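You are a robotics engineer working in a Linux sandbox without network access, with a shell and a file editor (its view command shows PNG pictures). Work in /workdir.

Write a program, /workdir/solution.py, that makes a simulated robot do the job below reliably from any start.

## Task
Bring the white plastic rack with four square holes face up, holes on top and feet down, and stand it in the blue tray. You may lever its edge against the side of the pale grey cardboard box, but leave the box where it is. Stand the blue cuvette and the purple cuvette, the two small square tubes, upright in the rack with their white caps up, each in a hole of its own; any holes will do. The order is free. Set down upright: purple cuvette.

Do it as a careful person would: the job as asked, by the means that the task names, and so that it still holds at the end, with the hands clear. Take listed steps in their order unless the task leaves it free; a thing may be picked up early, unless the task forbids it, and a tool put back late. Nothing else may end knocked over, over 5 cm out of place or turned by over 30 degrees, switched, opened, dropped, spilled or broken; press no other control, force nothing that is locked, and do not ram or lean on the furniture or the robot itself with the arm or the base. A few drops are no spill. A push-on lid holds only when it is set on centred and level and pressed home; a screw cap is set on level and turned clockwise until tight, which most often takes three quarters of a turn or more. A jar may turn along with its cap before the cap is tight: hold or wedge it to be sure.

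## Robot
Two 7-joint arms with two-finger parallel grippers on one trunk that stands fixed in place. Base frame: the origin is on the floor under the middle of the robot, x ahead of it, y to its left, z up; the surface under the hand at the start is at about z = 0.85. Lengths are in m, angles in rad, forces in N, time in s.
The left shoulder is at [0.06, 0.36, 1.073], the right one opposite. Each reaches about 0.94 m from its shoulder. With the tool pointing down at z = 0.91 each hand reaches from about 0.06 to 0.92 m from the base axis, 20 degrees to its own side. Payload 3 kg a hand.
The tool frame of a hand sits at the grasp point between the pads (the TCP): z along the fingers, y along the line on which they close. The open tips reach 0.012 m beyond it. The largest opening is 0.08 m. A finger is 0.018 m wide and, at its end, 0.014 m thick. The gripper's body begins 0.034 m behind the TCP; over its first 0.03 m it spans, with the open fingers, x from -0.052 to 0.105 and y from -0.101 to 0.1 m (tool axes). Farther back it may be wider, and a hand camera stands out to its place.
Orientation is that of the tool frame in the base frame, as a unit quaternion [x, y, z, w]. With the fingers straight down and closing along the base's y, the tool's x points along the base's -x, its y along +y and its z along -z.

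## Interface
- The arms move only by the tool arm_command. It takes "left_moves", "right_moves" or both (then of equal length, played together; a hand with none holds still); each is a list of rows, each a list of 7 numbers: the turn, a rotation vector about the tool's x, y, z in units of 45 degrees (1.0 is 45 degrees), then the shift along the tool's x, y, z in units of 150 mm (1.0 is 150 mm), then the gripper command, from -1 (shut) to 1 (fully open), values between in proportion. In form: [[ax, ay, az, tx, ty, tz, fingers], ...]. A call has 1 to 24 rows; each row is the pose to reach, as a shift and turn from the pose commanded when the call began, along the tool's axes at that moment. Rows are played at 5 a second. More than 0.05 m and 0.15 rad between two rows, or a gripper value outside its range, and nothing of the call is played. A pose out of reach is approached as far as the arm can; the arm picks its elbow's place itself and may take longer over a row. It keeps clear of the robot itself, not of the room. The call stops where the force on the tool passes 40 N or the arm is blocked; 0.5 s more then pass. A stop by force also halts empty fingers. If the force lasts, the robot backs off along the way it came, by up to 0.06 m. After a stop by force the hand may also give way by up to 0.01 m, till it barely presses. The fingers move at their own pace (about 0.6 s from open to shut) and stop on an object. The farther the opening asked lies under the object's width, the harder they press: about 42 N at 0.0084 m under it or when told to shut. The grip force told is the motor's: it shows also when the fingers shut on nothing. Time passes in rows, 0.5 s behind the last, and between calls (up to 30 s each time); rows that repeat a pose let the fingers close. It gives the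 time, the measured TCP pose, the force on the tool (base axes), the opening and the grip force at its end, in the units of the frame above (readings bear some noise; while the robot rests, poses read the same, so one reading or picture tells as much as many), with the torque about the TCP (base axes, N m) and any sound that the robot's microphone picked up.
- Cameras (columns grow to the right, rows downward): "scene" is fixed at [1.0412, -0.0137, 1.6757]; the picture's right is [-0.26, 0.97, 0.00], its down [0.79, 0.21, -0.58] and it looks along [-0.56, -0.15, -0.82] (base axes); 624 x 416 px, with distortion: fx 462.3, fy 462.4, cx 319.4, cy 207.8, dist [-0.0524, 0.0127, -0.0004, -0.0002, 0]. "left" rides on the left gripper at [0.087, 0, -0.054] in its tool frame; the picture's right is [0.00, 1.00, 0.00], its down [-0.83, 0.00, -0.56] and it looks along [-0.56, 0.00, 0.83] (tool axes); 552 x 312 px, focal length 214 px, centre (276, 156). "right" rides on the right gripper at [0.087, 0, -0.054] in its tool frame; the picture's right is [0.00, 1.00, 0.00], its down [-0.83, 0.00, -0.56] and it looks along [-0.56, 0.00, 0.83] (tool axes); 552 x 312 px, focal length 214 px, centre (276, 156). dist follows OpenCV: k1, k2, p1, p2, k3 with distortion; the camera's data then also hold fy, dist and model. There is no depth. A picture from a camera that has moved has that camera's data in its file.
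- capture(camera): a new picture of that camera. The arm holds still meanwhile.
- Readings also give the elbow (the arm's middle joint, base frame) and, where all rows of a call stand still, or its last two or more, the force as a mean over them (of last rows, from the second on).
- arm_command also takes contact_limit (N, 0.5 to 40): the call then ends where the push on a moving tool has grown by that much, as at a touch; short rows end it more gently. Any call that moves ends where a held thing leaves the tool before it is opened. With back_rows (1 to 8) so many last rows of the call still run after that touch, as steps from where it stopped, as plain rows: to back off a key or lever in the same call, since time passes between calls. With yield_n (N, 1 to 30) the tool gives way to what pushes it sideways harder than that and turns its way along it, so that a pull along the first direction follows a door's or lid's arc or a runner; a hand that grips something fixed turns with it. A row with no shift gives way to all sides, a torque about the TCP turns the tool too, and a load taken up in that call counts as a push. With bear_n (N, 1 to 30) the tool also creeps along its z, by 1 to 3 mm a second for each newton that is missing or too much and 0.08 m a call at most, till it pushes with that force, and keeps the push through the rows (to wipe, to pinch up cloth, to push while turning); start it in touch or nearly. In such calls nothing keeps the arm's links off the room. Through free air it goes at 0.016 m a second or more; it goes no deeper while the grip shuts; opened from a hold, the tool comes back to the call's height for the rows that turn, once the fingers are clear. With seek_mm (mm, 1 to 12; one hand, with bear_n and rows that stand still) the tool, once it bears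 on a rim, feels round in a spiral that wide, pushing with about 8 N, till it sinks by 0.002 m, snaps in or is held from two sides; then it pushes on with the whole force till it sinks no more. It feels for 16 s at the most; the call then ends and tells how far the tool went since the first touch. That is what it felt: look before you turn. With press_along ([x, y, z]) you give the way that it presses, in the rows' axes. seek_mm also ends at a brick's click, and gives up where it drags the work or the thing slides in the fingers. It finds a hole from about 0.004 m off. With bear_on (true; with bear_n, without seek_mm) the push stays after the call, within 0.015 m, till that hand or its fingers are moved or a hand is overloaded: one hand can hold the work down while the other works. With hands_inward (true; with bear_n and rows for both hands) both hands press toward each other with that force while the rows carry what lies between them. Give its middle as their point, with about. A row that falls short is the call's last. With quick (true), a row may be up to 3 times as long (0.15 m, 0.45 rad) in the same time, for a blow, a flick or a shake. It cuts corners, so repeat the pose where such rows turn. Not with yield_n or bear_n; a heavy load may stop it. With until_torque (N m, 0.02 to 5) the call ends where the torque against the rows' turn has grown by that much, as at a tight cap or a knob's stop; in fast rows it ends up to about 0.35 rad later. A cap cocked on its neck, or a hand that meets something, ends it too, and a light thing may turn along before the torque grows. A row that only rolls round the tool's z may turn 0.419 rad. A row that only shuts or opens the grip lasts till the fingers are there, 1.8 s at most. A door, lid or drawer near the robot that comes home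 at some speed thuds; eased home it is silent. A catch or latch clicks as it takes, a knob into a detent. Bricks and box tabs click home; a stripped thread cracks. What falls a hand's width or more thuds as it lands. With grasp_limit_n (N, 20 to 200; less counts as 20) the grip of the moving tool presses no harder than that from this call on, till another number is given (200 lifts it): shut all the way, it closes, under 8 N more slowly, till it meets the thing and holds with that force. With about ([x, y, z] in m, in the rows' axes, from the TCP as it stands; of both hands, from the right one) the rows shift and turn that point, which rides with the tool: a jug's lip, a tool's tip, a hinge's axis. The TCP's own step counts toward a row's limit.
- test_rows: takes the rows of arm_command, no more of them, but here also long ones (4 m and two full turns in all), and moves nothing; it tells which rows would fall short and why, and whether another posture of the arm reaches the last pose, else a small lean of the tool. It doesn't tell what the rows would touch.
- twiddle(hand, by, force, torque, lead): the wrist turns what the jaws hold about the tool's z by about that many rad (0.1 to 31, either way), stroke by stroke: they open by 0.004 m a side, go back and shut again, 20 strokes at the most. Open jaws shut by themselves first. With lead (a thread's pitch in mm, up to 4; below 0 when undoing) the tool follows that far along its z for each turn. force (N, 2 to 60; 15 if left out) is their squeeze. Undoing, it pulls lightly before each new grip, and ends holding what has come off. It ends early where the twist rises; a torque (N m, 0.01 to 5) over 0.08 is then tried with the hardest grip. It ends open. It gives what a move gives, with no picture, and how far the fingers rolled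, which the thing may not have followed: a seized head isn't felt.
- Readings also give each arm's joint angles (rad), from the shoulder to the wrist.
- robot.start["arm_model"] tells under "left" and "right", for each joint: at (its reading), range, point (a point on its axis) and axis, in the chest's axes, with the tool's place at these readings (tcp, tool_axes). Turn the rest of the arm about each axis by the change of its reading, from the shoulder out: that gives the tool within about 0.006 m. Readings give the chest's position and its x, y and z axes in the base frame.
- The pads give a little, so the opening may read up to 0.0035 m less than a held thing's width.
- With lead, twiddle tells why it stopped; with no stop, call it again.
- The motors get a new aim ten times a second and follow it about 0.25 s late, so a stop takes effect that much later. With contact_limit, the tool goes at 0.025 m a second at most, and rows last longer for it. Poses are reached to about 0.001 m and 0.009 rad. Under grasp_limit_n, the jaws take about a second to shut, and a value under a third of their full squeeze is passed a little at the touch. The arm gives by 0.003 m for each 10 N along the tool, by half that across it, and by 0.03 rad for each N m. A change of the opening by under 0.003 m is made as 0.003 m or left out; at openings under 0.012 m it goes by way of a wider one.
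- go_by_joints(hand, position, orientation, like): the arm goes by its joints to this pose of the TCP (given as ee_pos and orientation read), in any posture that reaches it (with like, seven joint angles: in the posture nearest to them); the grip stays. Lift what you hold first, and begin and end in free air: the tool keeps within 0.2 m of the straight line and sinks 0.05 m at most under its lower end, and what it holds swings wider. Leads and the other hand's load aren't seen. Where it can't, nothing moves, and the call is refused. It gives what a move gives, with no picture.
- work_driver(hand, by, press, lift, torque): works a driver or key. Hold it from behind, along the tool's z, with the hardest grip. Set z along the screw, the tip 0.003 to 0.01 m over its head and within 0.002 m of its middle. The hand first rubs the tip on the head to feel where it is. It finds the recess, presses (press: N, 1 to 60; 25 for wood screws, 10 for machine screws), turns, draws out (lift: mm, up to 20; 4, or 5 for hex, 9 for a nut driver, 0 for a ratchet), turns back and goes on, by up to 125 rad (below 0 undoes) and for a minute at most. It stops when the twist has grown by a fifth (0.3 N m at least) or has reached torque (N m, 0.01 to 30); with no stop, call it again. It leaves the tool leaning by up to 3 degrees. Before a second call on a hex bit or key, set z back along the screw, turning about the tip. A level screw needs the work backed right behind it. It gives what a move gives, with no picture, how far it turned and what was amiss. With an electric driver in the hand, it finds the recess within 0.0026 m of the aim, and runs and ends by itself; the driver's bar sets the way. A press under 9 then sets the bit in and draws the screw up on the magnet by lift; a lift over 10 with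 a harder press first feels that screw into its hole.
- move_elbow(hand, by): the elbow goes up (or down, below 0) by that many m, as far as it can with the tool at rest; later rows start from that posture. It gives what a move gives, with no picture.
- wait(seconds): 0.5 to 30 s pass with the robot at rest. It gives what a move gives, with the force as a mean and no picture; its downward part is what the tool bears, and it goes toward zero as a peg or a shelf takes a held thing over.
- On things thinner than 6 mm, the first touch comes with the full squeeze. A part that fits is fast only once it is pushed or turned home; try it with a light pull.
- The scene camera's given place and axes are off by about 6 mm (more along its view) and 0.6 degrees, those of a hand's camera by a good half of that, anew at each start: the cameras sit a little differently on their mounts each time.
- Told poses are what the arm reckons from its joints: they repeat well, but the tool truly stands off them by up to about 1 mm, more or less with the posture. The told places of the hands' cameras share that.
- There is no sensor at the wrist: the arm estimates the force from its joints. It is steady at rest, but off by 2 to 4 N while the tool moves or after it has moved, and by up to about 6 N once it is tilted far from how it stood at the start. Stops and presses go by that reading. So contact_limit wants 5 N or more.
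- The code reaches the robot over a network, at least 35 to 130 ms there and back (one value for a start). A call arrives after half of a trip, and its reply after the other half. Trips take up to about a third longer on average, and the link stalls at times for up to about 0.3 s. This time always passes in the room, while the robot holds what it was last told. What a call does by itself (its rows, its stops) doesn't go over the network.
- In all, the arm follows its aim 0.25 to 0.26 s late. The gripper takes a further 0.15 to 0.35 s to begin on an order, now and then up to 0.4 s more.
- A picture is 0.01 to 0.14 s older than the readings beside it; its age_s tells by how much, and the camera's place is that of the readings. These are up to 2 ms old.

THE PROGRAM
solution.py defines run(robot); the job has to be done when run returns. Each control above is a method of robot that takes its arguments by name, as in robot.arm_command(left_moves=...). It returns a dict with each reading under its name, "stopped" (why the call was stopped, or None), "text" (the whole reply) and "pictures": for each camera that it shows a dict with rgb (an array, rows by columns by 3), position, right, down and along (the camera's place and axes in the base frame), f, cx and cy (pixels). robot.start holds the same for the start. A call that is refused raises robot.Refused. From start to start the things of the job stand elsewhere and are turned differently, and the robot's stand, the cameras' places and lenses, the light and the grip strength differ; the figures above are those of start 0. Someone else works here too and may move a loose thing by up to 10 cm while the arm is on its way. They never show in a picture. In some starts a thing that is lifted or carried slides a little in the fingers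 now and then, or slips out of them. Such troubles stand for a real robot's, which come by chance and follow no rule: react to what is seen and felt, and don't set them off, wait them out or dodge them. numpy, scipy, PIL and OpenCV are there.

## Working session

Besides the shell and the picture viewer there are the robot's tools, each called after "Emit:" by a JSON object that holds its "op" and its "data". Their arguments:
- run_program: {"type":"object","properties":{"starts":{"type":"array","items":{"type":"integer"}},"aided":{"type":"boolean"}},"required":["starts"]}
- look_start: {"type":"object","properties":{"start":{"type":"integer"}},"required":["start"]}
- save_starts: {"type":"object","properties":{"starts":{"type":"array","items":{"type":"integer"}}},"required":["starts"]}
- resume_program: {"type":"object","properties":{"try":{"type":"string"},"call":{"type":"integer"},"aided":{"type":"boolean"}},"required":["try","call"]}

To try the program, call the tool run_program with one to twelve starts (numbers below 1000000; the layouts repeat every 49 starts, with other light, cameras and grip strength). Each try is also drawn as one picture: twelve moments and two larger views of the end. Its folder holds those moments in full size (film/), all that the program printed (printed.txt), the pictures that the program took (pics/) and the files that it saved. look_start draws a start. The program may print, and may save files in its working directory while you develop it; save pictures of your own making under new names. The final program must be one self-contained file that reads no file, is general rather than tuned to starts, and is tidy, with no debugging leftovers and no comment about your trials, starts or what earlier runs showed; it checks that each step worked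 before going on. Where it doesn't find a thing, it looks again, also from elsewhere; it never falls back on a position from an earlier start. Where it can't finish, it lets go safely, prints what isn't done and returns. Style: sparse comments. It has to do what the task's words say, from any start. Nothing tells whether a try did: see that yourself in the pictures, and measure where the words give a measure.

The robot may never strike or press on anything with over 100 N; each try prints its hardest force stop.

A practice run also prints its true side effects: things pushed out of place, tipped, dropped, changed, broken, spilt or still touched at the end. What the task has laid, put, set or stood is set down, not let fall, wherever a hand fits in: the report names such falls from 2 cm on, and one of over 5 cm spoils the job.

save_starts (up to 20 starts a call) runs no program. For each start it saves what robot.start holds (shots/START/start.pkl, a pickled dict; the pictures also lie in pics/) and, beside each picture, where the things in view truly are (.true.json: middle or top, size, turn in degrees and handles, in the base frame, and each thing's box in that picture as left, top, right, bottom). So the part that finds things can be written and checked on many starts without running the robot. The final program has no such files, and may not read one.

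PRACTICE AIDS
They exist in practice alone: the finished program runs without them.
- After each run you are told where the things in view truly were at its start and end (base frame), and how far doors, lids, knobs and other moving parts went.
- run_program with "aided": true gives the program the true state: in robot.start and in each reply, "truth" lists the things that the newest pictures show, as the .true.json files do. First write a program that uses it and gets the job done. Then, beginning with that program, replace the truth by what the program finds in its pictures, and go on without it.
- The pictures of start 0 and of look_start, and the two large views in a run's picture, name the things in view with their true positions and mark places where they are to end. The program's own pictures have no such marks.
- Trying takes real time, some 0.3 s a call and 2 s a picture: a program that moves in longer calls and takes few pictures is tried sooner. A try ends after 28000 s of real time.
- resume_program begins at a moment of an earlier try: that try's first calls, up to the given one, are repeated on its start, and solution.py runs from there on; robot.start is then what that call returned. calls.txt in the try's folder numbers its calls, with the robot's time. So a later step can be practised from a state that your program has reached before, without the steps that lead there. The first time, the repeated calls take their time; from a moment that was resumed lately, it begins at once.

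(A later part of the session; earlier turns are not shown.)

```bash
cd /workdir && cat parts/f_hands.py parts/a_geo.py parts/b_shapes.py
```

```text
# ---------------------------------------------------------------- moving

PARKED = {"left": pointing((0.35, 0.45, 1.3)), "right": pointing((0.38, -0.46, 1.22))}
BENCH = (frame(p=(0.6, 0, TABLE)), block(1500, 1500, (-100, 0))[None])
SIDE_COUNTER = (frame(p=(0.45, -0.47, TABLE)), block((-800, 0), (-600, 0), (0, 220))[None])
OPEN = 0.08

Load = namedtuple("Load", "name grip opening")


def other(hand):
    return "left" if hand == "right" else "right"


def backed(tool, by):
    return shifted(tool, -by * tool[..., :3, 2])


def bonus(value, enough):
    return np.minimum(value / enough, 1)


def near(A, B, shift, turn):
    step = change(A, B)
    return (norm(step[..., :3]) < shift) & (norm(step[..., 3:]) < turn)


class Hands:
    """The robot's two hands: what they hold, where they can go and how they get there."""

    def __init__(self, robot, scene):
        self.robot, self.scene, self.now = robot, scene, robot.start
        chest = frame(np.array(self.now["chest axes"]).T, self.now["chest position"])
        self.arms = {hand: Arm(self.now["arm_model"][hand], chest) for hand in PARKED}
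        self.opening = {hand: OPEN for hand in PARKED}
        self.held = {}
        self.shunned = []
        self.left_bound = 0.21

    def tool(self, hand):
        return frame(Rotation.from_quat(self.now[hand + "_orientation"]).as_matrix(), self.now[hand + "_ee_pos"])

    def width(self, hand):
        return self.now[hand + "_width"]

    def joints(self, hand):
        return np.array(self.now[hand + "_joint angles"])

    def capture(self, hand):
        return View(hand, self.robot.capture(camera=hand)["pictures"][hand], self.tool(hand), self.width(hand))

    def command(self, control, **arguments):
        """Runs one of the robot's controls and checks the grips; why it stopped early, or None."""
        try:
            self.now = control(**arguments)
        except self.robot.Refused as refusal:
            raise Setback(f"the robot refuses a move: {refusal}")
        for hand, load in list(self.held.items()):
            if self.width(hand) < thickness(load.name, load.grip) - 0.004 or self.now[hand + "_finger_force"] < 2:
                self.opening[hand] = self.held.pop(hand).opening
                raise Slip(f"the {load.name} has left the fingers", self.tool(hand)[:3, 3])
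        return self.now["stopped"]

    def rows(self, hand, base, path):
        local = inv(base) @ path
        fingers = np.full(len(path), np.clip(self.opening[hand] / 0.04 - 1, -1, 1))
        return np.column_stack([rotvec(local[:, :3, :3]) / rad(45), local[:, :3, 3] / 0.15, fingers])

    def play(self, hand, path, **options):
        base = self.tool(hand)
        while len(path):
            rows = self.rows(hand, base, path[:24])
            rows = rows[:max(1, np.cumprod(norm(rows[:, :3]) < 3.6).sum())]
            stopped = self.command(self.robot.arm_command, **{hand + "_moves": rows.tolist()}, **options)
            if stopped:
                return stopped
            base, path = path[len(rows) - 1], path[len(rows):]
        return None

    def slide(self, hand, goal, step=0.02, **options):
        return self.play(hand, spaced(self.tool(hand), goal[None], step, 0.1), **options)

    def trim(self, hand, goal, within=0.0007):
        for _ in range(2):
            if not near(self.tool(hand), goal, within, 8 * within) and self.slide(hand, goal):
                break
        if not near(self.tool(hand), goal, 0.004, 0.05):
            raise Setback("the hand falls short of its goal")

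    def approach(self, hand, goal):
        """Moves slowly, ready to stop at a touch."""
        if not self.slide(hand, goal, 0.005, contact_limit=9):
            self.trim(hand, goal)
        elif not near(self.tool(hand), goal, 0.003, 0.05):
            raise Setback("the hand met something on its way")

    def set_fingers(self, hand, opening, **options):
        self.opening[hand] = opening
        self.play(hand, np.array([self.tool(hand)] * 4), **options)

    def floors(self):
        tray = [(self.scene.pose["tray"], SHAPES["tray"].solids[:1])] if "tray" in self.scene.pose else []
        return [BENCH] + tray

    def obstacles(self, hand, without=(), alone=False):
        """The things, the instrument at the left, what stands on the counter at the right, and the other hand."""
        things = [(T, SHAPES[n].solids[n == "tray":]) for n, T in self.scene.pose.items() if n not in without]
        instrument = frame(p=(0.47, self.left_bound, TABLE)), block((0, 800), (0, 600), (0, 285))[None]
        alone = alone or other(hand) in self.held and self.held[other(hand)].name in without
        partner = [] if alone else [(self.tool(other(hand)), self.bulk(other(hand))[0][1])]
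        return things + [instrument, SIDE_COUNTER] + partner

    def bulk(self, hand, opening=None, load=None):
        """The blocks of a hand, and of a load, each with their pose in the tool's frame."""
        parts = [(np.eye(4), np.vstack([PALM, finger_blocks(self.width(hand) if opening is None else opening)]))]
        return parts + ([(load.grip, SHAPES[load.name].solids)] if load else [])

    def rate(self, hand, tools, opening, obstacles, spare=1):
        """How good each pose is for closing or opening the fingers there; -inf where it is not possible."""
        merit = np.full(len(tools), -np.inf)
        fingers, palm_room = finger_blocks(opening), 0.002 + 0.003 * spare
        palm_gap = gaps(tools, PALM, obstacles + self.floors())
        i = np.flatnonzero((palm_gap > palm_room) & (gaps(tools, fingers, self.floors()) > 0))
        way = np.array([backed(tools[i], by) for by in (0, 0.015, 0.03, 0.05)])
        finger_gap = gaps(way, fingers, obstacles).min(0)
        palm_gap = np.minimum(palm_gap[i], gaps(way[2:], PALM, obstacles + self.floors()).min(0))
        free = (finger_gap > 0.0015 * spare) & (palm_gap > palm_room)
        i, finger_gap, palm_gap = i[free], finger_gap[free], palm_gap[free]
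        if len(i):
            q, margin = self.arms[hand].reach(tools[i])
            link_gap = self.arms[hand].link_gaps(q, obstacles + [BENCH])
            value = bonus(finger_gap, 0.008) + 2 * bonus(palm_gap, 0.02) + bonus(margin, 0.4) + bonus(link_gap, 0.05)
            value -= sum(near(failed, tools[i], 0.012, 0.25) for failed in self.shunned)
            merit[i] = np.where((margin > 0.03 + 0.05 * spare) & (link_gap > 0.005 * spare), value, -np.inf)
        return merit

    def route(self, hand, start, q, goal, then, bulk, obstacles):
        """A clear way from start to goal from which the poses in then are in reach: path and last posture, or None."""
        paths, costs = [], []
        low, high = start[2, 3], goal[2, 3]
        for long_way in (False, True):
            line = between(start, goal, np.linspace(0, 1, 33), long_way)
            across = between(start, goal, np.clip(np.linspace(-1 / 6, 7 / 6, 33), 0, 1), long_way)
            paths.append(line)
            costs.append(0.4 * long_way)
            for rise, (path, knee) in itertools.product((0, 0.03, 0.07, 0.12, 0.19), ((across, 4), (line, 9))):
                path, top = path.copy(), max(low, high) + rise
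                path[:, 2, 3] = np.interp(np.arange(33), (0, knee, 32 - knee, 32), (low, top, top, high))
                paths.append(path)
                costs.append(0.4 * long_way + 0.05 + 3 * rise * len(bulk))
        paths, obstacles = np.array(paths), obstacles + self.floors()
        gap = np.min([gaps(paths @ place, blocks, obstacles) for place, blocks in bulk], 0)
        clear = (gap.min(1) > min(0.012, gap[0, 0] - 0.001, gap[0, -1] - 0.001)) & (gap[0, -1] > 0.001)
        if not clear.any():
            return None
        paths, costs, gap = paths[clear], np.array(costs)[clear], gap[clear]
        postures, margins = self.arms[hand].follow(np.concatenate([paths, np.tile(then, (len(paths), 1, 1, 1))], 1), q)
        link_gap = self.arms[hand].link_gaps(postures, obstacles)
        merit = 3 * bonus(gap, 0.04).mean(1) + 2 * bonus(gap.min(1), 0.025) + bonus(margins.min(1), 0.2) - costs
        merit[(margins[:, 2:].min(1) < 0) | (margins[:, 32:].min(1) < 0.02) | (link_gap[:, 2:].min(1) < 0)] = -np.inf
        best = np.argmax(merit)
        return (paths[best, 1:], postures[best, -1]) if np.isfinite(merit[best]) else None

    def in_reach(self, hand, path):
        path = path[np.unique(np.linspace(0, len(path) - 1, 24).round().astype(int))]
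        try:
            reply = self.robot.test_rows(**{hand + "_moves": self.rows(hand, self.tool(hand), path).tolist()})
        except self.robot.Refused:
            return False
        return "fall short" not in reply["text"]

    def way_to(self, hand, goal, then=None, opening=None):
        """A path from where the hand is to the goal, which the robot confirms to be in reach, or None."""
        then = goal[None] if then is None else then
        found = self.route(hand, self.tool(hand), self.joints(hand), goal, then,
                           self.bulk(hand, opening, self.held.get(hand)), self.obstacles(hand))
        return found[0] if found and self.in_reach(hand, np.concatenate([found[0], then])) else None

    def lift_elbow(self, hand):
        """Raises a low elbow as far as the arm allows; the room that is left under it."""
        height = self.now[hand + "_elbow"][2]
        if height < ELBOW_LEVEL - 0.02:
            self.command(self.robot.move_elbow, hand=hand, by=ELBOW_LEVEL + 0.03 - height)
        return distances(np.array([self.now[hand + "_elbow"]]), self.obstacles(hand, alone=True))[0] - LINK_RADIUS

    def go(self, hand, path):
        """Plays a path in stretches, the shorter the less room the elbow has."""
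        careful = hand in self.held
        rest = spaced(self.tool(hand), path, 0.02 if careful else 0.035, 0.1 if careful else 0.13)
        room = self.lift_elbow(hand)
        while len(rest):
            count = int(np.clip(room / 0.012, 3, 24))
            stopped, rest = self.play(hand, rest[:count]), rest[count:]
            if stopped:
                raise Setback(f"the arm was stopped: {stopped}")
            before, room = room, self.lift_elbow(hand)
            if room < min(before - 0.003, -0.015):
                raise Setback("the elbow comes too low")
        self.trim(hand, path[-1], 0.002)

    def travel(self, hand, goal):
        path = self.way_to(hand, goal, opening=max(self.opening[hand], self.width(hand)))
        if path is not None:
            self.go(hand, path)
        return path is not None

    def rise(self, hand, height):
        tool = self.tool(hand)
        if tool[2, 3] < height - 0.005:
            self.slide(hand, shifted(tool, (height - tool[2, 3]) * Z))

    def park(self, hand, afresh=False):
        """Takes a hand out of the way; afresh also brings the arm back into its easiest posture."""
        goal = PARKED[hand]
        if not near(self.tool(hand), goal, 0.02, 0.05) and not self.travel(hand, goal):
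            self.rise(hand, 1.25)
            afresh = True
        easy = self.arms[hand].reach(goal[None])[0][0]
        if afresh and np.abs(easy - self.joints(hand)).max() > 0.3:
            self.command(self.robot.go_by_joints, hand=hand, position=goal[:3, 3].tolist(), like=easy.tolist(),
                         orientation=Rotation.from_matrix(goal[:3, :3]).as_quat().tolist())
"""Stands the cuvette rack in the tray and both cuvettes in the rack."""
import copy
import itertools
from collections import namedtuple

import cv2
import numpy as np
from scipy.spatial.transform import Rotation

TABLE = 0.85
X, Y, Z = np.eye(3)
rad = np.radians


class Setback(Exception):
    """A step did not work out; the scene has to be looked at anew, first where it happened."""

    def __init__(self, reason, where=None):
        super().__init__(reason)
        self.reason, self.where = reason, where


class Slip(Setback):
    """A held thing has left the fingers."""


# ---------------------------------------------------------------- geometry

def rot(vector):
    return Rotation.from_rotvec(np.reshape(vector, (-1, 3))).as_matrix().reshape(np.shape(vector) + (3,))


def rotvec(matrix):
    return Rotation.from_matrix(matrix.reshape(-1, 3, 3)).as_rotvec().reshape(matrix.shape[:-1])


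def frame(R=np.eye(3), p=(0, 0, 0)):
    R, p = np.asarray(R, float), np.asarray(p, float)
    T = np.zeros(np.broadcast_shapes(R.shape[:-2], p.shape[:-1]) + (4, 4))
    T[..., :3, :3], T[..., :3, 3], T[..., 3, 3] = R, p, 1
    return T


def inv(T):
    return np.linalg.inv(T)


def apply(T, points):
    return points @ np.swapaxes(T[..., :3, :3], -1, -2) + T[..., None, :3, 3]


def shifted(T, by):
    return frame(T[..., :3, :3], T[..., :3, 3] + by)


def nudged(T, step):
    """T shifted by step[:3] and turned about its own origin by step[3:], both in the outer axes."""
    return frame(rot(step[..., 3:]) @ T[..., :3, :3], T[..., :3, 3] + step[..., :3])


def change(A, B):
    """The step that nudges A to B."""
    return np.concatenate([B[..., :3, 3] - A[..., :3, 3],
                           rotvec(B[..., :3, :3] @ np.swapaxes(A[..., :3, :3], -1, -2))], -1)


def norm(v):
    return np.linalg.norm(v, axis=-1)


def unit(v):
    return v / np.maximum(norm(v), 1e-12)[..., None]


def swing(a, b):
    """The shortest turn that takes direction a to direction b."""
    axis = np.cross(a, b)
    return rot(unit(axis) * np.arctan2(norm(axis), np.sum(a * b, -1))[..., None])


def block(x, y, z):
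    """A box between the given bounds in mm, as middle and half size in m."""
    bounds = np.array([b if np.ndim(b) else (-b, b) for b in (x, y, z)]) / 1000
    return np.concatenate([bounds.mean(1), np.abs(bounds[:, 1] - bounds[:, 0]) / 2])


SIGNS = np.array(list(itertools.product((-1, 1), repeat=3)))


def corners(blocks):
    return (blocks[:, None, :3] + blocks[:, None, 3:] * SIGNS).reshape(-1, 3)


def pierced(eye, points, blocks):
    """Whether the segment from the eye to each point passes through one of the blocks."""
    ray = (points - eye)[:, None]
    ray = np.where(np.abs(ray) < 1e-9, 1e-9, ray)
    a = (blocks[:, :3] - blocks[:, 3:] - eye) / ray
    b = (blocks[:, :3] + blocks[:, 3:] - eye) / ray
    enter, leave = np.minimum(a, b).max(2), np.maximum(a, b).min(2)
    return ((enter < leave) & (enter < 1) & (leave > 0)).any(1)


def gaps(poses, blocks, obstacles):
    """For each pose, a lower bound of the distance between the carried blocks and the (pose, blocks) obstacles."""
    flat = poses.reshape(-1, 4, 4)
    least = np.full(len(flat), 0.1)
    span = norm(corners(blocks)).max()
    for place, solids in obstacles:
        M = inv(place) @ flat
        reach = norm(np.maximum(np.abs(M[:, None, :3, 3] - solids[:, :3]) - solids[:, 3:], 0)).min(1)
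        close = np.flatnonzero(reach < span + 0.1)
        for part in np.array_split(close, len(close) // 500 + 1):
            own = np.swapaxes(M[part, :3, :3], 1, 2)
            mixed = np.cross(np.eye(3)[:, None], own[:, None]).reshape(-1, 9, 3)
            axes = np.swapaxes(unit(np.concatenate([own * 0 + np.eye(3), own, mixed + 1e-6], 1)), 1, 2)
            apart = np.abs((apply(M[part], blocks[:, :3]) @ axes)[:, :, None] - (solids[:, :3] @ axes)[:, None])
            apart -= (blocks[:, 3:] @ np.abs(own @ axes))[:, :, None] + (solids[:, 3:] @ np.abs(axes))[:, None]
            least[part] = np.minimum(least[part], apart.max(3).min((1, 2)))
    return least.reshape(poses.shape[:-2])


def distances(points, obstacles):
    """How far each point is from the nearest obstacle."""
    return np.min([norm(np.maximum(np.abs(apply(inv(place), points)[..., None, :] - solids[:, :3]) - solids[:, 3:], 0))
                   .min(-1) for place, solids in obstacles], 0)


# ---------------------------------------------------------------- the things

WHITE, TRAY_BLUE, BLUE, PURPLE, CAP, TAPE, PALE, DARK = range(8)
HOLES = (-0.051, -0.017, 0.017, 0.051)
HOLE_FLOOR = -0.007
RACK_TOP = 0.010
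TRAY_FLOOR = TABLE + 0.004
TUBE_END = 0.026
TUBE_SIDE = 0.0064
TUBES = ("purple", "blue")
CAP_UP = rot(-np.pi / 2 * Y)
SEATS = frame(CAP_UP, [(x, 0, HOLE_FLOOR + TUBE_END) for x in HOLES])


def edge(middle, along, half, face_a, face_b, out, tone, step, least=2):
    """Sample points of an edge that shows while just one of its two faces is turned to the eye."""
    count = max(least, round(2 * half / step))
    at = (np.arange(count) + 0.5) / count * 2 - 1
    return [np.concatenate([middle + along * half * s, along, face_a, face_b, out, [tone]]) for s in at]


def outline(solid, tone, step, trim, skip=0 * X, least=2):
    samples = []
    for i in range(3):
        for a, b in itertools.product((-1, 1), repeat=2):
            A, B = a * np.eye(3)[(i + 1) % 3], b * np.eye(3)[(i + 2) % 3]
            if solid[3 + i] > 0.003 and max(A @ skip, B @ skip) < 0.5:
                samples += edge(solid[:3] + (A + B) * solid[3:], np.eye(3)[i], solid[3 + i] - trim,
                                A, B, A + B, tone, step, 2 if i == 0 else least)
    return samples


class Shape:
    """Solids hide and collide, samples trace the edges; probes (point in mm, tone) serve the first search,
    which puts the first probe at the given levels over the bench."""

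    def __init__(self, solids, samples, probes, levels, grid, rolls, noise, convex=True):
        self.solids = np.array(solids)
        samples = np.array(samples)
        self.point, self.along, self.face_a, self.face_b, self.out = np.split(samples[:, :15], 5, 1)
        self.tone = samples[:, 15].astype(int)
        self.probes = [(np.array(p) / 1000, tone) for p, tone in probes]
        self.levels, self.grid, self.rolls, self.noise = levels, grid, rolls, noise
        self.inner = ~self.face_b.any(1)
        self.exposed = self.inner | convex
        self.corners = corners(self.solids)
        self.size = norm(self.corners).max()


def rack_shape():
    solids = [block(68.5, 16, 10)] + [block((s * 68.3, s * 75.8), 36, (-10, -5.3)) for s in (-1, 1)]
    samples = [s for solid in solids for s in outline(solid, WHITE, 0.006, 0.002)]
    for x in HOLES:
        for side in (X, -X, Y, -Y):
            samples += edge(x * X + RACK_TOP * Z + side * 0.00785, np.cross(Z, side), 0.006,
                            Z, 0 * Z, -side, WHITE, 0.004)
    probes = [((x, 0, 0), PALE) for x in (-64, -34, 0, 34, 64)]
    probes += [((x, y, 0), DARK) for x in (-40, 20) for y in (-34, 34)]
    return Shape(solids, samples, probes, (0.010, 0.022), 0.007, 16, 1.0, convex=False)


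def tube_shape(tone):
    samples = outline(block((-25.7, 7.3), 5.8, 5.8), tone, 0.003, 0.001, skip=X, least=5)
    samples += outline(block((19, 25.7), 6.3, 6.3), CAP, 0.003, 0.001, skip=-X, least=5)
    for side in (Y, -Y, Z, -Z):
        across = np.cross(X, side)
        samples += edge(0.0073 * X + 0.0058 * side, across, 0.005, side, 0 * Z, X, tone, 0.002)
        samples += edge(0.019 * X + 0.0063 * side, across, 0.005, side, 0 * Z, -X, CAP, 0.003)
    probes = [((0, 0, 0), tone), ((22, 0, 0), PALE), ((-10, 0, 0), tone), ((-20, 0, 0), tone), ((15, 0, 0), PALE)]
    return Shape([block(26, 6.4, 6.4)], samples, probes, (0.007, 0.012, 0.019, 0.027, 0.036), 0.003, 4, 1.2)


def tray_shape():
    solids = [block(110, 70, (-8, -4))]
    solids += [block((s * 106, s * 110), 70, 8) for s in (-1, 1)]
    solids += [block(110, (s * 66, s * 70), 8) for s in (-1, 1)]
    samples = []
    for side, reach, half in ((X, 0.11, 0.056), (-X, 0.11, 0.056), (Y, 0.07, 0.096), (-Y, 0.07, 0.096)):
        for end, height in ((Z, 0.0075), (-Z, -0.0052)):
            samples += edge(side * reach + height * Z, np.cross(Z, side), half, end, side, side + end, TRAY_BLUE, 0.006)
    probes = [((x, y, 0), TRAY_BLUE) for x in (-90, -50, 0, 50, 90) for y in (-50, 0, 50)]
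    return Shape(solids, samples, probes, (0.008,), 0.008, 0, 2.5)


def box_shape():
    solid = block(90, 69.8, 60)
    probes = [((x, 0, 60), TAPE) for x in (0, -80, -40, 40, 80)]
    probes += [((x, y, 60), PALE) for x in (-80, 80) for y in (-60, 60)]
    return Shape([solid], outline(solid, WHITE, 0.008, 0.004), probes, (0.120,), 0.008, 0, 1.0)


SHAPES = {"box": box_shape(), "tray": tray_shape(), "rack": rack_shape(),
          "purple": tube_shape(PURPLE), "blue": tube_shape(BLUE)}


def finger_blocks(width):
    gap = width * 500
    return np.array([b for s in (-1, 1) for b in (
        block(9, (s * gap, s * (gap + 14.5)), (-5, 12)),
        block(10.5, (s * (gap + 7), s * (gap + 21)), (-14, -5)),
        block(11, (s * (gap + 7), s * (gap + 27)), (-36, -14)))])


PALM = np.array([
    block(24, 104, (-60, -34)), block(32, 104, (-105, -60)), block(48, 104, (-165, -105)),
    block((-53, -30), 16, (-80, -44)), block((30, 85), 8, (-100, -65)),
    block((72, 95), 14, (-80, -47)), block((90, 107), 14, (-80, -60))])
PAD = 0.005 * Z
CAMERA = np.array([0.087, 0, -0.054])


def gripped(name, grip):
    """The block of a thing that lies between the pads."""
    return min(SHAPES[name].solids, key=lambda solid: distances(PAD[None], [(grip, solid[None])])[0])


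def thickness(name, grip):
    return 2 * np.abs(grip[1, :3]) @ gripped(name, grip)[3:]
```

```bash
cd /workdir && sed -n 283,308p parts/g_job.py && cat parts/d_scene.py parts/c_vision.py
```

```text
        openings = 2 * half + np.array([0.018, 0.008])
        merits = np.array([self.hands.rate(hand, tools, opening, obstacles) for opening in openings]) + liking
        good = np.isfinite(merits.max(0))
        return tools[good], openings[merits.argmax(0)][good], merits.max(0)[good]

    def rate_places(self, hand, name, kind, grips, opening, targets, spare):
        """The merit and the tool's pose for leaving a thing, held in each of the grips, at each target."""
        tools = targets[None] @ inv(grips)[:, None]
        lowest = apply(tools, corners(finger_blocks(opening)))[..., 2].min(-1)
        lift = np.maximum(apply(targets, SHAPES[name].corners)[..., 2].min(-1) + 0.0008 - lowest, 0)
        tools = shifted(tools, np.minimum(lift, 0.005 - 0.004 * spare)[..., None] * Z)
        merits = self.hands.rate(hand, tools.reshape(-1, 4, 4), opening, self.hands.obstacles(hand, [name]), spare)
        return merits.reshape(lift.shape) - 100 * lift + suits(kind, grips, spare)[:, None], tools

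    def plan_pick(self, hand, name, detour=False):
        """A grasp from which a thing can be brought a step on: the path to it, its pose and opening, or None."""
        T = self.scene.pose[name]
        for lengthwise in (False, True) if detour or name == "rack" else (False,):
            tools, openings, merits = self.grasps(hand, name, lengthwise)
            for kind, targets, liking in self.destinations(hand, name, T, detour) if len(tools) else ():
                if not len(targets):
                    continue
                grips = inv(tools) @ T
                height = ((apply(inv(grips), corners(PALM)) @ targets[:, 2, :3].T).min(1) + targets[:, 2, 3]).max(1) - TABLE
                first = np.where(height > 0.004, merits + 2 * bonus(height, 0.02) + suits(kind, grips, 1), -np.inf)
                chosen = np.argsort(-first)[:min(np.isfinite(first).sum(), 4000 // len(targets), 80)]


Fit = namedtuple("Fit", "pose share count")


def spread(shift, turn, flat=False):
    """Standard deviations of a pose; a flat thing keeps its height and its lean."""
    return np.array([shift, shift, 0.0003 if flat else shift, 0.003 if flat else turn, 0.003 if flat else turn, turn])


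def directions(count):
    k = np.arange(count) + 0.5
    height, around = 1 - 2 * k / count, k * np.pi * (3 - 5 ** 0.5)
    return np.column_stack([around, np.arcsin(height)])


def levelled(T):
    """A lying cuvette's pose, rolled so that two of its sides are upright."""
    if abs(T[2, 0]) > 0.94:
        return T
    side = unit(np.cross(Z, T[:3, 0]))
    return frame(np.column_stack([T[:3, 0], side, np.cross(T[:3, 0], side)]), T[:3, 3])


class Scene:
    """Where the things lie, and how the hands' cameras sit on their mounts."""

    def __init__(self):
        self.pose = {}
        self.mount = {"left": np.eye(4), "right": np.eye(4)}
        self.random = np.random.default_rng(0)

    def camera(self, view):
        return view.told @ self.mount[view.hand]

    def floor(self, point):
        if "tray" in self.pose and (np.abs(apply(inv(self.pose["tray"]), point[None])[0, :2]) < (0.106, 0.066)).all():
            return TRAY_FLOOR
        return TABLE

    def flattened(self, name, T):
        """The pose laid flat on the bench or in the tray, if it is that close to it."""
        if name in TUBES:
            T = levelled(T)
        axis = T[:3, np.argmax(np.abs(T[2, :3]))]
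        axis = axis * np.sign(axis[2])
        flat = frame(swing(axis, Z) @ T[:3, :3], T[:3, 3])
        floor = TABLE if name in ("box", "tray") else self.floor(T[:3, 3])
        gap = apply(flat, SHAPES[name].corners)[:, 2].min() - floor
        close = abs(gap) < 0.003 and axis[2] > np.cos(rad(8 if name in TUBES else 2.5))
        return shifted(flat, -gap * Z) if close or name in ("box", "tray") else None

    def is_flat(self, name, T):
        flat = self.flattened(name, T)
        return flat is not None and norm(change(T, flat)[3:]) < 0.02 and abs(T[2, 3] - flat[2, 3]) < 0.0015

    def hole_under(self, T):
        """The number of the hole in which a cuvette at this pose stands cap up, or None."""
        if "rack" not in self.pose:
            return None
        T = inv(self.pose["rack"]) @ T
        off = np.abs(T[:3, 3] - TUBE_END * T[:3, 0] - (SEATS[:, :3, 3] - TUBE_END * Z)).max(1)
        return int(off.argmin()) if off.min() < 0.006 and T[2, 0] > np.cos(rad(16)) else None

    def matches(self, name, poses, view, camera, reach):
        back = inv(camera)
        others = [(SHAPES[n], back @ T) for n, T in {**self.pose, **poses}.items() if n != name]
        return view.match(SHAPES[name], back @ poses[name], others, reach)

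    def adjust(self, views, poses, spreads, reaches, calibrate=False):
        """Fits poses, and if asked the camera's mount, to the edges in the views."""
        names, hand = list(poses), views[0].hand
        mount = self.mount[hand]
        sigma = np.concatenate([spreads[n] for n in names] + [spread(0.003, 0.006) if calibrate else spread(1e-5, 1e-5)]
                               + [spread(0.0004, 0.001) if len(views) > 1 else spread(1e-5, 1e-5)] * len(views))
        state = np.zeros((len(sigma) // 6, 6))
        if calibrate:
            state[len(names)], mount = change(np.eye(4), mount), np.eye(4)

        def current():
            return ({n: nudged(poses[n], state[i]) for i, n in enumerate(names)},
                    [v.told @ nudged(mount, state[len(names)] + own) for v, own in zip(views, state[len(names) + 1:])])

        for reach in reaches:
            now, cameras = current()
            found = [(k, i, self.matches(n, now, v, cameras[k], reach))
                     for k, v in enumerate(views) for i, n in enumerate(names)]
            for _ in range(3):
                now, cameras = current()
                normal, pull = np.diag(sigma ** -2.0), state.ravel() / sigma ** 2
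                for k, i, matched in found:
                    shape, T, camera = SHAPES[names[i]], now[names[i]], cameras[k]
                    miss, points, slope = views[k].misses(shape, inv(camera) @ T, matched)
                    outer = slope @ camera[:3, :3].T
                    J = np.zeros((len(miss),) + state.shape)
                    J[:, i] = np.hstack([outer, np.cross(apply(camera, points) - T[:3, 3], outer)])
                    J[:, len(names)] = J[:, len(names) + 1 + k] = -np.hstack([slope, np.cross(points, slope)])
                    J = J.reshape(len(miss), len(sigma))
                    weight = matched.strength / (1 + (miss / (0.3 * reach)) ** 2) ** 2 / (0.5 * shape.noise) ** 2
                    normal += J.T @ (J * weight[:, None])
                    pull += J.T @ (miss * weight)
                state -= np.linalg.solve(normal, pull).reshape(state.shape)
        if calibrate:
            self.mount[hand] = nudged(mount, state[len(names)])
        return current()[0]

    def fit(self, name, T, views, sigma, reaches=(5, 3, 2)):
        return self.adjust(views, {name: T}, {name: sigma}, reaches)[name]

    def quality(self, name, T, views):
        """The share of a thing's visible edges that the views bear out, and how many samples are visible."""
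        shape, good, count = SHAPES[name], 0.0, 0
        for view in views:
            camera = self.camera(view)
            matched = self.matches(name, {name: T}, view, camera, 2.5)
            miss, points, _ = view.misses(shape, inv(camera) @ T, matched)
            miss = np.abs(miss) / shape.noise * np.minimum(points[:, 2] / 0.11, 1)
            good += matched.weight @ (ramp(matched.strength, 0, 0.5) * (1 - ramp(miss, 0.7, 1.5)))
            count += matched.weight.sum()
        return good / (count + 3), count

    def likeness(self, views, masks, points, tone):
        total, count = 0.15, 0.3
        for view, mask in zip(views, masks):
            seen = apply(inv(self.camera(view)), points)
            at = view.nearest(view.pixels(seen))
            usable = mask[at] * (seen[..., 2] > 0.03)
            total, count = total + view.tones[at + (tone,)] * usable, count + usable
        return total / count

    def masks(self, views, names):
        masks = [view.free for view in views]
        for name in names:
            if name in self.pose:
                masks = [v.without(m, SHAPES[name].solids, inv(self.camera(v)) @ self.pose[name], 0.002)
                         for v, m in zip(views, masks)]
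        return masks

    def rough_poses(self, name, views):
        """Poses at which the views show the thing's tones."""
        shape = SHAPES[name]
        masks = self.masks(views, [] if name == "box" else ["box", "rack"] if name == "tray" else ["box"])
        axes = np.arange(0.28, 1.02, shape.grid), np.arange(-0.62, 0.26, shape.grid), TABLE + np.array(shape.levels)
        grid = np.stack(np.meshgrid(*axes), -1).reshape(-1, 3)
        anchor, tone = shape.probes[0]
        like = self.likeness(views, masks, grid, tone)
        if name == "rack":
            around = [self.likeness(views, masks, grid + 0.04 * d, DARK) for d in (X, -X, Y, -Y)]
            like = like * ramp(np.mean(around, 0), 0.1, 0.4)
        order = np.argsort(-like)[:1500]
        grid = grid[order[like[order] > 0.56]]
        angles = np.column_stack([rad(np.arange(0, 360, 6)), np.zeros(60)])
        if shape.rolls:
            angles = np.vstack([angles, directions(700 if name == "rack" else 260)])
        turns = Rotation.from_euler("ZY", angles).as_matrix()
        if name == "rack":
            turns = turns[turns[:, 2, 0] > -0.06]
        scores = sum(self.likeness(views, masks, grid[:, None] + turns @ (point - anchor), tone)
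                     for point, tone in shape.probes)
        lowest = grid[:, None, 2] + np.minimum(turns[:, 2] @ (shape.probes[1][0] - anchor), -0.022 * turns[:, 2, 0])
        if name in TUBES:
            scores = scores * (lowest > TABLE + 0.002)
        i, j = np.unravel_index(np.argsort(-scores, None)[:700], scores.shape)
        poses = frame(turns[j], grid[i] - turns[j] @ anchor)
        period = np.pi / 2 if name in TUBES else 2 * np.pi
        rolls = frame(rot(np.outer(np.arange(max(shape.rolls, 1)) * period / max(shape.rolls, 1), X)))
        return (poses[:, None] @ rolls).reshape(-1, 4, 4)

    def support(self, name, poses, views):
        shape = SHAPES[name]
        pick = self.random.permutation(len(shape.point))[:150] if len(poses) > 3000 else slice(None)
        sums = [np.concatenate([view.edge_support(shape, inv(self.camera(view)) @ part, pick)
                                for part in np.array_split(poses, len(poses) // 1000 + 1)], 1) for view in views]
        total, count = np.sum(sums, 0)
        return total / (count + 12 * len(views))

    def distinct(self, name, poses, scores, count):
        kept, shape = [], SHAPES[name]
        for T in poses[np.argsort(-scores)[:600]]:
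            if not any(norm(T[:3, 3] - U[:3, 3]) < 0.12 * shape.size and abs(T[:3, 0] @ U[:3, 0]) > 0.985
                       and T[:3, 2] @ U[:3, 2] > 0.85 for U in kept):
                kept.append(T)
            if len(kept) == count:
                break
        return np.array(kept)

    def judged(self, name, T, views, sigma, reaches):
        T = self.fit(name, T, views, sigma, reaches)
        return Fit(T, *self.quality(name, T, views))

    def settle(self, name, T, views):
        """The best fit near a rough pose; flat on its ground or seated in a hole if the views allow it."""
        shape = SHAPES[name]
        free = self.judged(name, T, views, spread(0.006, 0.006 / shape.size, not shape.rolls), (5, 3, 2, 2))
        holes = {self.hole_under(T), self.hole_under(free.pose)} - {None} if name in TUBES else ()
        resting = [self.judged(name, self.pose["rack"] @ SEATS[hole], views, spread(0.0008, 0.04), (3, 2))
                   for hole in holes]
        flat = self.flattened(name, free.pose)
        if flat is not None:
            resting.append(self.judged(name, flat, views, spread(0.004, 0.1, True), (3, 2)))
        best = max(resting, key=lambda fit: fit.share, default=free)
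        return best if best.share > free.share - (0.12 if name in TUBES else 0.06) else free

    def candidates(self, name, views):
        shape = SHAPES[name]
        poses = self.rough_poses(name, views)
        if not len(poses):
            return []
        poses = self.distinct(name, poses, self.support(name, poses, views), 12)
        for scale in (0.004, 0.003, 0.002, 0.001):
            scale *= 0.6 if name in TUBES else 1
            sigma = spread(scale, scale / shape.size) * (1 if shape.rolls else np.array([1, 1, 0, 0, 0, 1]))
            steps = self.random.normal(size=(len(poses), 40, 6)) * sigma
            steps[:, 0] = 0
            tried = nudged(np.repeat(poses, 40, 0), steps.reshape(-1, 6))
            scores = self.support(name, tried, views).reshape(-1, 40)
            poses = tried.reshape(-1, 40, 4, 4)[np.arange(len(poses)), scores.argmax(1)]
        return list(self.distinct(name, poses, scores.max(1), 4))

    def seek(self, name, views):
        """Searches the whole bench for a thing: the best fit, or None."""
        poses = self.candidates(name, views)
        if name == "rack":
            poses += [T @ frame(rot(np.pi * X)) for T in poses[:2]]
        if name in TUBES and "rack" in self.pose and self.pose["rack"][2, 2] > 0.9:
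            poses += list(self.pose["rack"] @ SEATS)
        fits = [self.settle(name, T, views) for T in poses]
        return max(fits, key=lambda fit: fit.share * fit.count / (fit.count + 10 * len(views)), default=None)

    def calibrate(self, views, trust=False):
        """Fits the camera's mount, and unless they are trusted the things' places too, to views of a still scene."""
        spreads = {n: spread(0.0007, 0.003) if trust else spread(0.005, 0.1, self.is_flat(n, T))
                   for n, T in self.pose.items()}
        poses = self.adjust(views, self.pose, spreads, (7, 5, 3, 2, 2), calibrate=True)
        if not trust:
            self.pose = poses

    def polish(self, name, T, views, sigma):
        """Climbs to the best supported pose nearby by random trials."""
        poses = T[None]
        for scale in (1, 0.6, 0.3, 0.15):
            steps = self.random.normal(size=(480, 6)) * sigma * scale
            steps[:len(poses)] = 0
            tried = nudged(np.resize(poses, (480, 4, 4)), steps)
            poses = tried[np.argsort(-self.support(name, tried, views))[:8]]
        return poses[0]

    def refit(self, name, view):
        """The fit of a thing to one more view; the rack is also tried a hole farther on."""
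        T, shape = self.pose[name], SHAPES[name]
        flat = self.is_flat(name, T)
        sigma = spread(0.003, 0.003 / shape.size, True) if flat else spread(0.0015, 0.03)
        best = near = self.judged(name, T, [view], sigma, (4 * shape.noise, 2.5 * shape.noise, 2))
        if near.share < 0.75 and near.count > 15:
            for along in (0, 0.034, -0.034) if name == "rack" else (0,):
                start = self.polish(name, near.pose @ frame(p=along * X), [view], sigma * (2 if flat else 1))
                far = self.judged(name, start, [view], sigma, (3, 2))
                if far.share > best.share + 0.1 and far.count > 0.7 * near.count:
                    best = far
        return best

    def in_hand(self, name, grip, view):
        """The fit of a held thing in the tool's frame; it can only slide and turn between the pads."""
        local, views, home = Scene(), [copy.copy(view)], np.eye(4)
        local.mount, views[0].told = self.mount, inv(view.tool @ grip) @ view.told
        views[0].backlit = name == "rack"
        across = np.abs(grip[1, :3]) > 0.9
        end_on = name in TUBES and abs(unit(views[0].told[:3, 3])[0]) > 0.9
        kept = np.concatenate([np.where(across | (X > 0) & end_on, 0.0004, 0.0012), np.where(across, 0.015, 0.006)])
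        slid = np.concatenate([np.where(across, 0.0004, 0.005), np.where(across, 0.15, 0.006)])
        best = near = local.judged(name, home, views, kept, (5, 3, 2))
        if near.share < 0.8 and not end_on:
            count = 20000 if name == "rack" else 3000
            turns = rot(np.outer(self.random.laplace(0, 0.12, count), Y)) @ grip[:3, :3]
            pinched = self.random.uniform(-1, 1, (count, 3, 1)) * ((gripped(name, grip)[3:] + 0.008) * ~across)[:, None]
            poses = inv(grip) @ frame(turns, PAD - (turns @ (gripped(name, grip)[:3, None] + pinched))[..., 0])
            starts = [local.polish(name, T, views, slid * 0.5)
                      for T in local.distinct(name, poses, local.support(name, poses, views), 8)]
            starts.append(local.polish(name, home, views, slid))
            fits = [local.judged(name, T, views, slid, (4, 2.5, 2)) for T in starts]
            fits = [fit for fit in fits if fit.share > max(near.share + 0.15, 0.62)
                    and distances(PAD[None], [(grip @ fit.pose, SHAPES[name].solids)])[0] < 0.01]
            best = max(fits + [near], key=lambda fit: fit.count * (fit.share - 0.4)
                       - 150 * norm(fit.pose[:3, 3]) - 15 * norm(rotvec(fit.pose[:3, :3])))
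        return best._replace(pose=grip @ best.pose)


# ---------------------------------------------------------------- seeing

CONTRAST = np.array([0.2, 0.35, 0.45, 0.5, 0.2])
BLOOM = np.array([0.2, 0.5, 0.0, 0.0, 0.1])

Match = namedtuple("Match", "index found normal strength weight")


def ramp(value, low, high):
    return np.clip((value - low) / (high - low), 0, 1)


def lookup(image, uv):
    """Bilinear samples of an image at any array of pixel positions."""
    flat = np.clip(uv, -5, 2000).reshape(-1, 2).astype(np.float32)
    padded = np.pad(flat, ((0, 1024 - len(flat) % 1024), (0, 0))).reshape(-1, 1024, 2)
    values = cv2.remap(image, padded, None, cv2.INTER_LINEAR, borderMode=cv2.BORDER_REPLICATE)
    return values.reshape((-1,) + image.shape[2:])[:len(flat)].reshape(uv.shape[:-1] + image.shape[2:])


class View:
    """A picture of a hand's camera, with a map for each tone that the things show."""

    def __init__(self, hand, picture, tool, width):
        self.hand, self.tool = hand, tool
        axes = np.array([picture["right"], picture["down"], picture["along"]]).T
        self.told = frame(Rotation.from_matrix(axes).as_matrix(), picture["position"])
        self.f, self.centre = picture["f"], np.array([picture["cx"], picture["cy"]]) - 0.5
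        self.rgb = np.asarray(picture["rgb"], np.float32)[..., :3]
        self.free = np.zeros(self.rgb.shape[:2], np.float32)
        self.free[3:-3, 3:-3] = 1
        self.free = self.without(self.free, finger_blocks(width), inv(self.told) @ tool, 0.002)
        self.backlit = False
        self.tones = self.tone_maps()
        self.edge_tones = self.tones[..., :CAP].copy()
        self.soft_tones = cv2.GaussianBlur(self.edge_tones, (0, 0), 1.3)

    def tone_maps(self):
        rgb = cv2.GaussianBlur(self.rgb, (0, 0), 0.6)
        high, low = rgb.max(2), rgb.min(2)
        grey = rgb[(high - low < 0.22 * high) & (high < 235) & (low > 25)]
        if len(grey) < 500:
            grey = np.full((1, 3), 70.0)
        cast = np.median(grey / grey.mean(1, keepdims=True), 0)
        bench = float(np.clip(np.percentile(grey.mean(1), 30), 40, 100))
        r, g, b = np.moveaxis(rgb / cast.astype(np.float32), 2, 0)
        blueness = ramp((b - r) / (b + r + 0.4 * bench), 0.06, 0.2)
        pale = ramp(r / bench, 1.45, 2.0) * (1 - blueness)
        return np.dstack([
            r / 255,
            ramp((b - r) / bench, 0.15, 1.15),
            blueness * (1 - 0.8 * ramp(r / bench, 0.7, 1.5)),
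            ramp((np.minimum(r, b) - g) / (g + 0.5 * bench), 0.03, 0.2),
            r / 255,
            ramp((r - b) / (r + b + 0.4 * bench), 0.08, 0.2) * ramp(g / bench, 1.0, 1.4),
            pale,
            1 - pale]).astype(np.float32)

    def pixels(self, points):
        return self.centre + self.f * points[..., :2] / np.maximum(points[..., 2:], 0.01)

    def without(self, mask, solids, M, margin):
        mask = mask.copy()
        for solid in solids + np.repeat([0, margin], 3):
            points = apply(M, corners(solid[None]))
            if points[:, 2].max() > 0.02:
                cv2.fillConvexPoly(mask, cv2.convexHull(np.round(self.pixels(points)).astype(np.int32)), 0)
        return mask

    def nearest(self, uv):
        rows, columns = self.free.shape
        return np.clip(uv[..., 1] + 0.5, 0, rows - 1).astype(int), np.clip(uv[..., 0] + 0.5, 0, columns - 1).astype(int)

    def trace(self, shape, M, pick=slice(None)):
        """Edge samples of a shape at poses M in the camera's frame: points, outward normals and weights,
        which are low for the rack's edges seen end-on and zero for edges turned away."""
        R = M[..., :3, :3]
        sight = -np.einsum("...ji,...j->...i", R, M[..., :3, 3])[..., None, :] - shape.point[pick]
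        grazing = 0.15 * norm(sight) * shape.inner[pick]
        shows = (np.sum(sight * shape.face_a[pick], -1) > grazing) != (np.sum(sight * shape.face_b[pick], -1) > 0)
        plane = np.cross(shape.along[pick], sight)
        plane *= np.sign(np.sum(plane * shape.out[pick], -1))[..., None]
        points = apply(M, shape.point[pick])
        weight = np.maximum(ramp(norm(plane) / norm(sight), 0.1, 0.45), shape.exposed[pick])
        weight *= shows & (points[..., 2] > 0.03)
        return points, unit(plane @ np.swapaxes(R[..., :2, :], -1, -2)), weight

    def match(self, shape, M, others, reach):
        """Looks along the normal of each visible edge sample for the edge in the picture."""
        points, normal, weight = self.trace(shape, M)
        uv = self.pixels(points)
        shows = (weight > 0) & (lookup(self.free, uv) > 0.99)
        beside = points + np.pad(normal, ((0, 0), (0, 1))) * points[:, 2:] * 1.5 / self.f
        back = inv(M)
        shows &= shape.exposed | ~pierced(back[:3, 3], apply(back, beside * 3), shape.solids)
        for other, place in others:
            back = inv(place)
            shows &= ~pierced(back[:3, 3], apply(back, points * 0.98), other.solids + [0, 0, 0, .001, .001, .001])
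        index = np.flatnonzero(shows)
        uv, normal = uv[index], normal[index]
        at = np.arange(-reach - 1.5, reach + 1.6, 0.25)
        line = uv[:, None] + at[:, None] * normal[:, None]
        side = 0.7 * normal[:, None, ::-1] * [1, -1]
        colour = (lookup(self.rgb, line + side) + lookup(self.rgb, line - side)) / 2
        tone = np.take_along_axis(lookup(self.edge_tones, line), shape.tone[index, None, None] % CAP, 2)[..., 0]
        slope = norm(colour[:, 8:] - colour[:, :-8])[:, 1:-1]
        before, here, after = slope[:, :-2], slope[:, 1:-1], slope[:, 2:]
        drop = (tone[:, :-12] - tone[:, 12:]) / CONTRAST[shape.tone[index]][:, None]
        drop = np.where((shape.tone[index, None] == CAP) | self.backlit, np.maximum(drop, -0.7 * drop), drop)
        strength = ramp(drop, 0.1, 1) * ((here >= before) & (here > after) & (here > 10))
        best = np.argmax(strength * here ** 0.3 * np.exp(-(at[6:-6] / reach) ** 2), 1)
        row = np.arange(len(index))
        before, here, after = before[row, best], here[row, best], after[row, best]
        offset = at[6:-6][best] + 0.125 * (after - before) / np.maximum(2 * here - before - after, 1e-6)
        found = uv + np.clip(offset, -reach, reach)[:, None] * normal
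        return Match(index, found, normal, strength[row, best], weight[index])

    def misses(self, shape, M, matched):
        """Pixel distances of the matched samples from their edges, and their slope in the camera's frame."""
        index, found, normal = matched[:3]
        points = apply(M, shape.point[index])
        depth = np.maximum(points[:, 2:], 0.01)
        slope = np.hstack([normal, -np.sum(normal * points[:, :2], 1, keepdims=True) / depth]) * self.f / depth
        miss = np.sum((self.pixels(points) - found) * normal, 1) + BLOOM[shape.tone[index]]
        return miss, points, slope

    def edge_support(self, shape, M, pick):
        """A quick, tolerant measure of how well each of many poses explains the picture: sum and count."""
        points, normal, weight = self.trace(shape, M, pick)
        uv, tone = self.pixels(points), shape.tone[pick]
        inner, outer = self.nearest(uv - 1.8 * normal), self.nearest(uv + 1.8 * normal)
        weight = weight * self.free[outer]
        drop = (self.soft_tones[inner + (tone % CAP,)] - self.soft_tones[outer + (tone % CAP,)]) / CONTRAST[tone]
        drop = np.abs(drop) if self.backlit else drop
        return (np.tanh(0.6 * drop) * weight).sum(-1), weight.sum(-1)
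```

Emit:
{"op": "run_program", "data": {"starts": [11,2,41,38,7,6], "aided": true}}

```text
start 11: the program ran to its end; ended at 278 s after 201 calls; force stops 0; side effects: none; picture: runs/011_start11/film.png
truly, at the start (base frame, m): cuvette rack middle [0.677, -0.318, 0.86], turned 135.0 degrees; coupon tray top [0.617, -0.067, 0.854], turned -85.0 degrees; blue cuvette middle [0.51, -0.124, 0.856], turned -180.0 degrees; purple cuvette middle [0.53, -0.244, 0.856], turned -180.0 degrees; prism spectrometer telescope middle [0.731, 0.29, 1.041], turned to 0.0 degrees (shut 0.0, open 70.0); blue specimen tray middle [0.617, -0.067, 0.858], turned -85.0 degrees; spectrometer cover middle [0.855, 0.297, 0.997], its own corners [[1.054, 0.551, 0.906], [0.666, 0.385, 0.854], [0.567, 0.115, 0.85], [1.15, 0.215, 0.85]], 42% lying open; box of spare lamps middle [0.801, -0.2, 0.91], turned -90.0 degrees
truly, at the end (base frame, m): cuvette rack middle [0.603, -0.068, 0.864], turned 95.0 degrees; coupon tray top [0.617, -0.067, 0.854], turned -85.0 degrees; blue cuvette middle [0.603, -0.085, 0.883], turned -85.0 degrees; purple cuvette middle [0.598, -0.016, 0.883], turned 5.0 degrees
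truly, parts that move: prism spectrometer telescope turns from 0 (shut) to 70 (open) degrees: 0 at the start, 0 to 0 on the way, 0 at the end
Setback: no place for the rack is in reach
Done: the rack stands in the tray with both cuvettes in it.

start 2: the program ran to its end; ended at 204 s after 152 calls; force stops 0; side effects: none; picture: runs/011_start2/film.png
truly, at the start (base frame, m): cuvette rack middle [0.698, -0.2, 0.923], turned 180.0 degrees; coupon tray top [0.477, 0.014, 0.854], turned 1.0 degrees; blue cuvette middle [0.51, -0.124, 0.856], turned -180.0 degrees; purple cuvette middle [0.53, -0.244, 0.856], turned -180.0 degrees; prism spectrometer telescope middle [0.731, 0.29, 1.041], turned to 0.0 degrees (shut 0.0, open 70.0); blue specimen tray middle [0.477, 0.014, 0.858], turned 1.0 degrees; spectrometer cover middle [0.855, 0.297, 0.997], its own corners [[1.054, 0.551, 0.906], [0.666, 0.385, 0.854], [0.567, 0.115, 0.85], [1.15, 0.215, 0.85]], 42% lying open
truly, at the end (base frame, m): cuvette rack middle [0.476, 0.014, 0.864], turned -179.0 degrees; coupon tray top [0.477, 0.014, 0.854], turned 1.0 degrees; blue cuvette middle [0.493, 0.014, 0.883], turned -179.0 degrees; purple cuvette middle [0.527, 0.014, 0.883], turned 90.0 degrees
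truly, parts that move: prism spectrometer telescope turns from 0 (shut) to 70 (open) degrees: 0 at the start, 0 to 0 on the way, 0 at the end
Done: the rack stands in the tray with both cuvettes in it.

start 41: the program ran to its end; ended at 275 s after 178 calls; force stops 0; side effects: none; picture: runs/011_start41/film.png
truly, at the start (base frame, m): cuvette rack middle [0.674, -0.302, 0.86], turned 140.0 degrees; coupon tray top [0.624, -0.055, 0.854], turned 77.0 degrees; blue cuvette middle [0.51, -0.124, 0.856], turned -180.0 degrees; purple cuvette middle [0.53, -0.244, 0.856], turned -180.0 degrees; prism spectrometer telescope middle [0.731, 0.29, 1.041], turned to 0.0 degrees (shut 0.0, open 70.0); spectrometer cover middle [0.855, 0.297, 0.997], its own corners [[1.054, 0.551, 0.906], [0.666, 0.385, 0.854], [0.567, 0.115, 0.85], [1.15, 0.215, 0.85]], 42% lying open; blue specimen tray middle [0.624, -0.055, 0.858], turned 77.0 degrees
truly, at the end (base frame, m): cuvette rack middle [0.606, -0.067, 0.864], turned -103.0 degrees; coupon tray top [0.624, -0.055, 0.854], turned 77.0 degrees; blue cuvette middle [0.595, -0.116, 0.883], turned -103.0 degrees; purple cuvette middle [0.61, -0.05, 0.883], turned -13.0 degrees
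truly, parts that move: prism spectrometer telescope turns from 0 (shut) to 70 (open) degrees: 0 at the start, 0 to 0 on the way, 0 at the end
Done: the rack stands in the tray with both cuvettes in it.

start 38: the program ran to its end; ended at 674 s after 518 calls; force stops 0; side effects: purple cuvette was dropped, not set down; picture: runs/011_start38/film.png
truly, at the start (base frame, m): cuvette rack middle [0.724, -0.312, 0.86], turned 127.0 degrees; coupon tray top [0.668, -0.06, 0.854], turned 80.0 degrees; blue cuvette middle [0.56, -0.124, 0.856], turned 180.0 degrees; purple cuvette middle [0.58, -0.244, 0.856], turned 180.0 degrees; prism spectrometer telescope middle [0.781, 0.29, 1.041], turned to 0.0 degrees (shut 0.0, open 70.0); blue specimen tray middle [0.668, -0.06, 0.858], turned 80.0 degrees; spectrometer cover middle [0.906, 0.297, 0.997], its own corners [[1.105, 0.551, 0.906], [0.716, 0.385, 0.854], [0.617, 0.114, 0.85], [1.2, 0.215, 0.85]], 42% lying open; box of spare lamps middle [0.851, -0.2, 0.91], turned -90.0 degrees
truly, at the end (base frame, m): cuvette rack middle [0.654, -0.057, 0.864], turned -100.0 degrees; coupon tray top [0.668, -0.06, 0.854], turned 80.0 degrees; blue cuvette middle [0.646, -0.106, 0.883], turned -10.0 degrees; purple cuvette middle [0.69, 0.019, 0.864], turned -151.0 degrees; cream dust cover middle [0.172, -0.684, 0.919], its own corners [[0.414, -0.49, 0.845], [-0.073, -0.497, 0.839], [-0.038, -0.911, 0.868], [0.379, -0.897, 0.85]], 54% lying open
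truly, parts that move: prism spectrometer telescope turns from 0 (shut) to 70 (open) degrees: 0 at the start, 0 to 0 on the way, 0 at the end; corner counter second cupboard door turns from 0 (shut) to 105 (open) degrees: 0 at the start, 0 to 0 on the way, 0 at the end
Setback: the rack is not seen where it was
Setback: the rack has left the fingers
Setback: the purple has left the fingers
Setback: the purple has left the fingers
Setback: nothing can be grasped
Setback: nothing can be grasped
Not done: purple

start 7: the program ran to its end; ended at 260 s after 174 calls; force stops 0; side effects: none; picture: runs/011_start7/film.png
truly, at the start (base frame, m): cuvette rack middle [0.713, -0.318, 0.86], turned 158.0 degrees; coupon tray top [0.609, -0.069, 0.854], turned 90.0 degrees; blue cuvette middle [0.51, -0.124, 0.856], turned -180.0 degrees; purple cuvette middle [0.53, -0.244, 0.856], turned -180.0 degrees; prism spectrometer telescope middle [0.731, 0.29, 1.041], turned to 0.0 degrees (shut 0.0, open 70.0); blue specimen tray middle [0.609, -0.069, 0.858], turned 90.0 degrees
truly, at the end (base frame, m): cuvette rack middle [0.594, -0.082, 0.864], turned -91.0 degrees; coupon tray top [0.609, -0.069, 0.854], turned 90.0 degrees; blue cuvette middle [0.593, -0.065, 0.883], turned -1.0 degrees; purple cuvette middle [0.591, -0.133, 0.883], turned -2.0 degrees
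truly, parts that move: prism spectrometer telescope turns from 0 (shut) to 70 (open) degrees: 0 at the start, 0 to 0 on the way, 0 at the end
Done: the rack stands in the tray with both cuvettes in it.

start 6: the program ran to its end; ended at 283 s after 212 calls; force stops 0; side effects: none; picture: runs/011_start6/film.png
truly, at the start (base frame, m): cuvette rack middle [0.698, -0.2, 0.923], turned 180.0 degrees; coupon tray top [0.729, 0.003, 0.854], turned 165.0 degrees; blue cuvette middle [0.51, -0.124, 0.856], turned -180.0 degrees; purple cuvette middle [0.53, -0.244, 0.856], turned -180.0 degrees
truly, at the end (base frame, m): cuvette rack middle [0.712, -0.007, 0.864], turned -14.0 degrees; coupon tray top [0.729, 0.003, 0.854], turned 165.0 degrees; blue cuvette middle [0.696, -0.002, 0.883], turned 76.0 degrees; purple cuvette middle [0.663, 0.006, 0.883], turned 166.0 degrees
truly, parts that move: prism spectrometer telescope turns from 0 (shut) to 70 (open) degrees: 0 at the start, 0 to 0 on the way, 0 at the end; corner counter second cupboard door turns from 0 (shut) to 105 (open) degrees: 0 at the start, 0 to 0 on the way, 0 at the end
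Setback: the blue is not seen where it was
Setback: the hand falls short of its goal
Done: the rack stands in the tray with both cuvettes in it.
```

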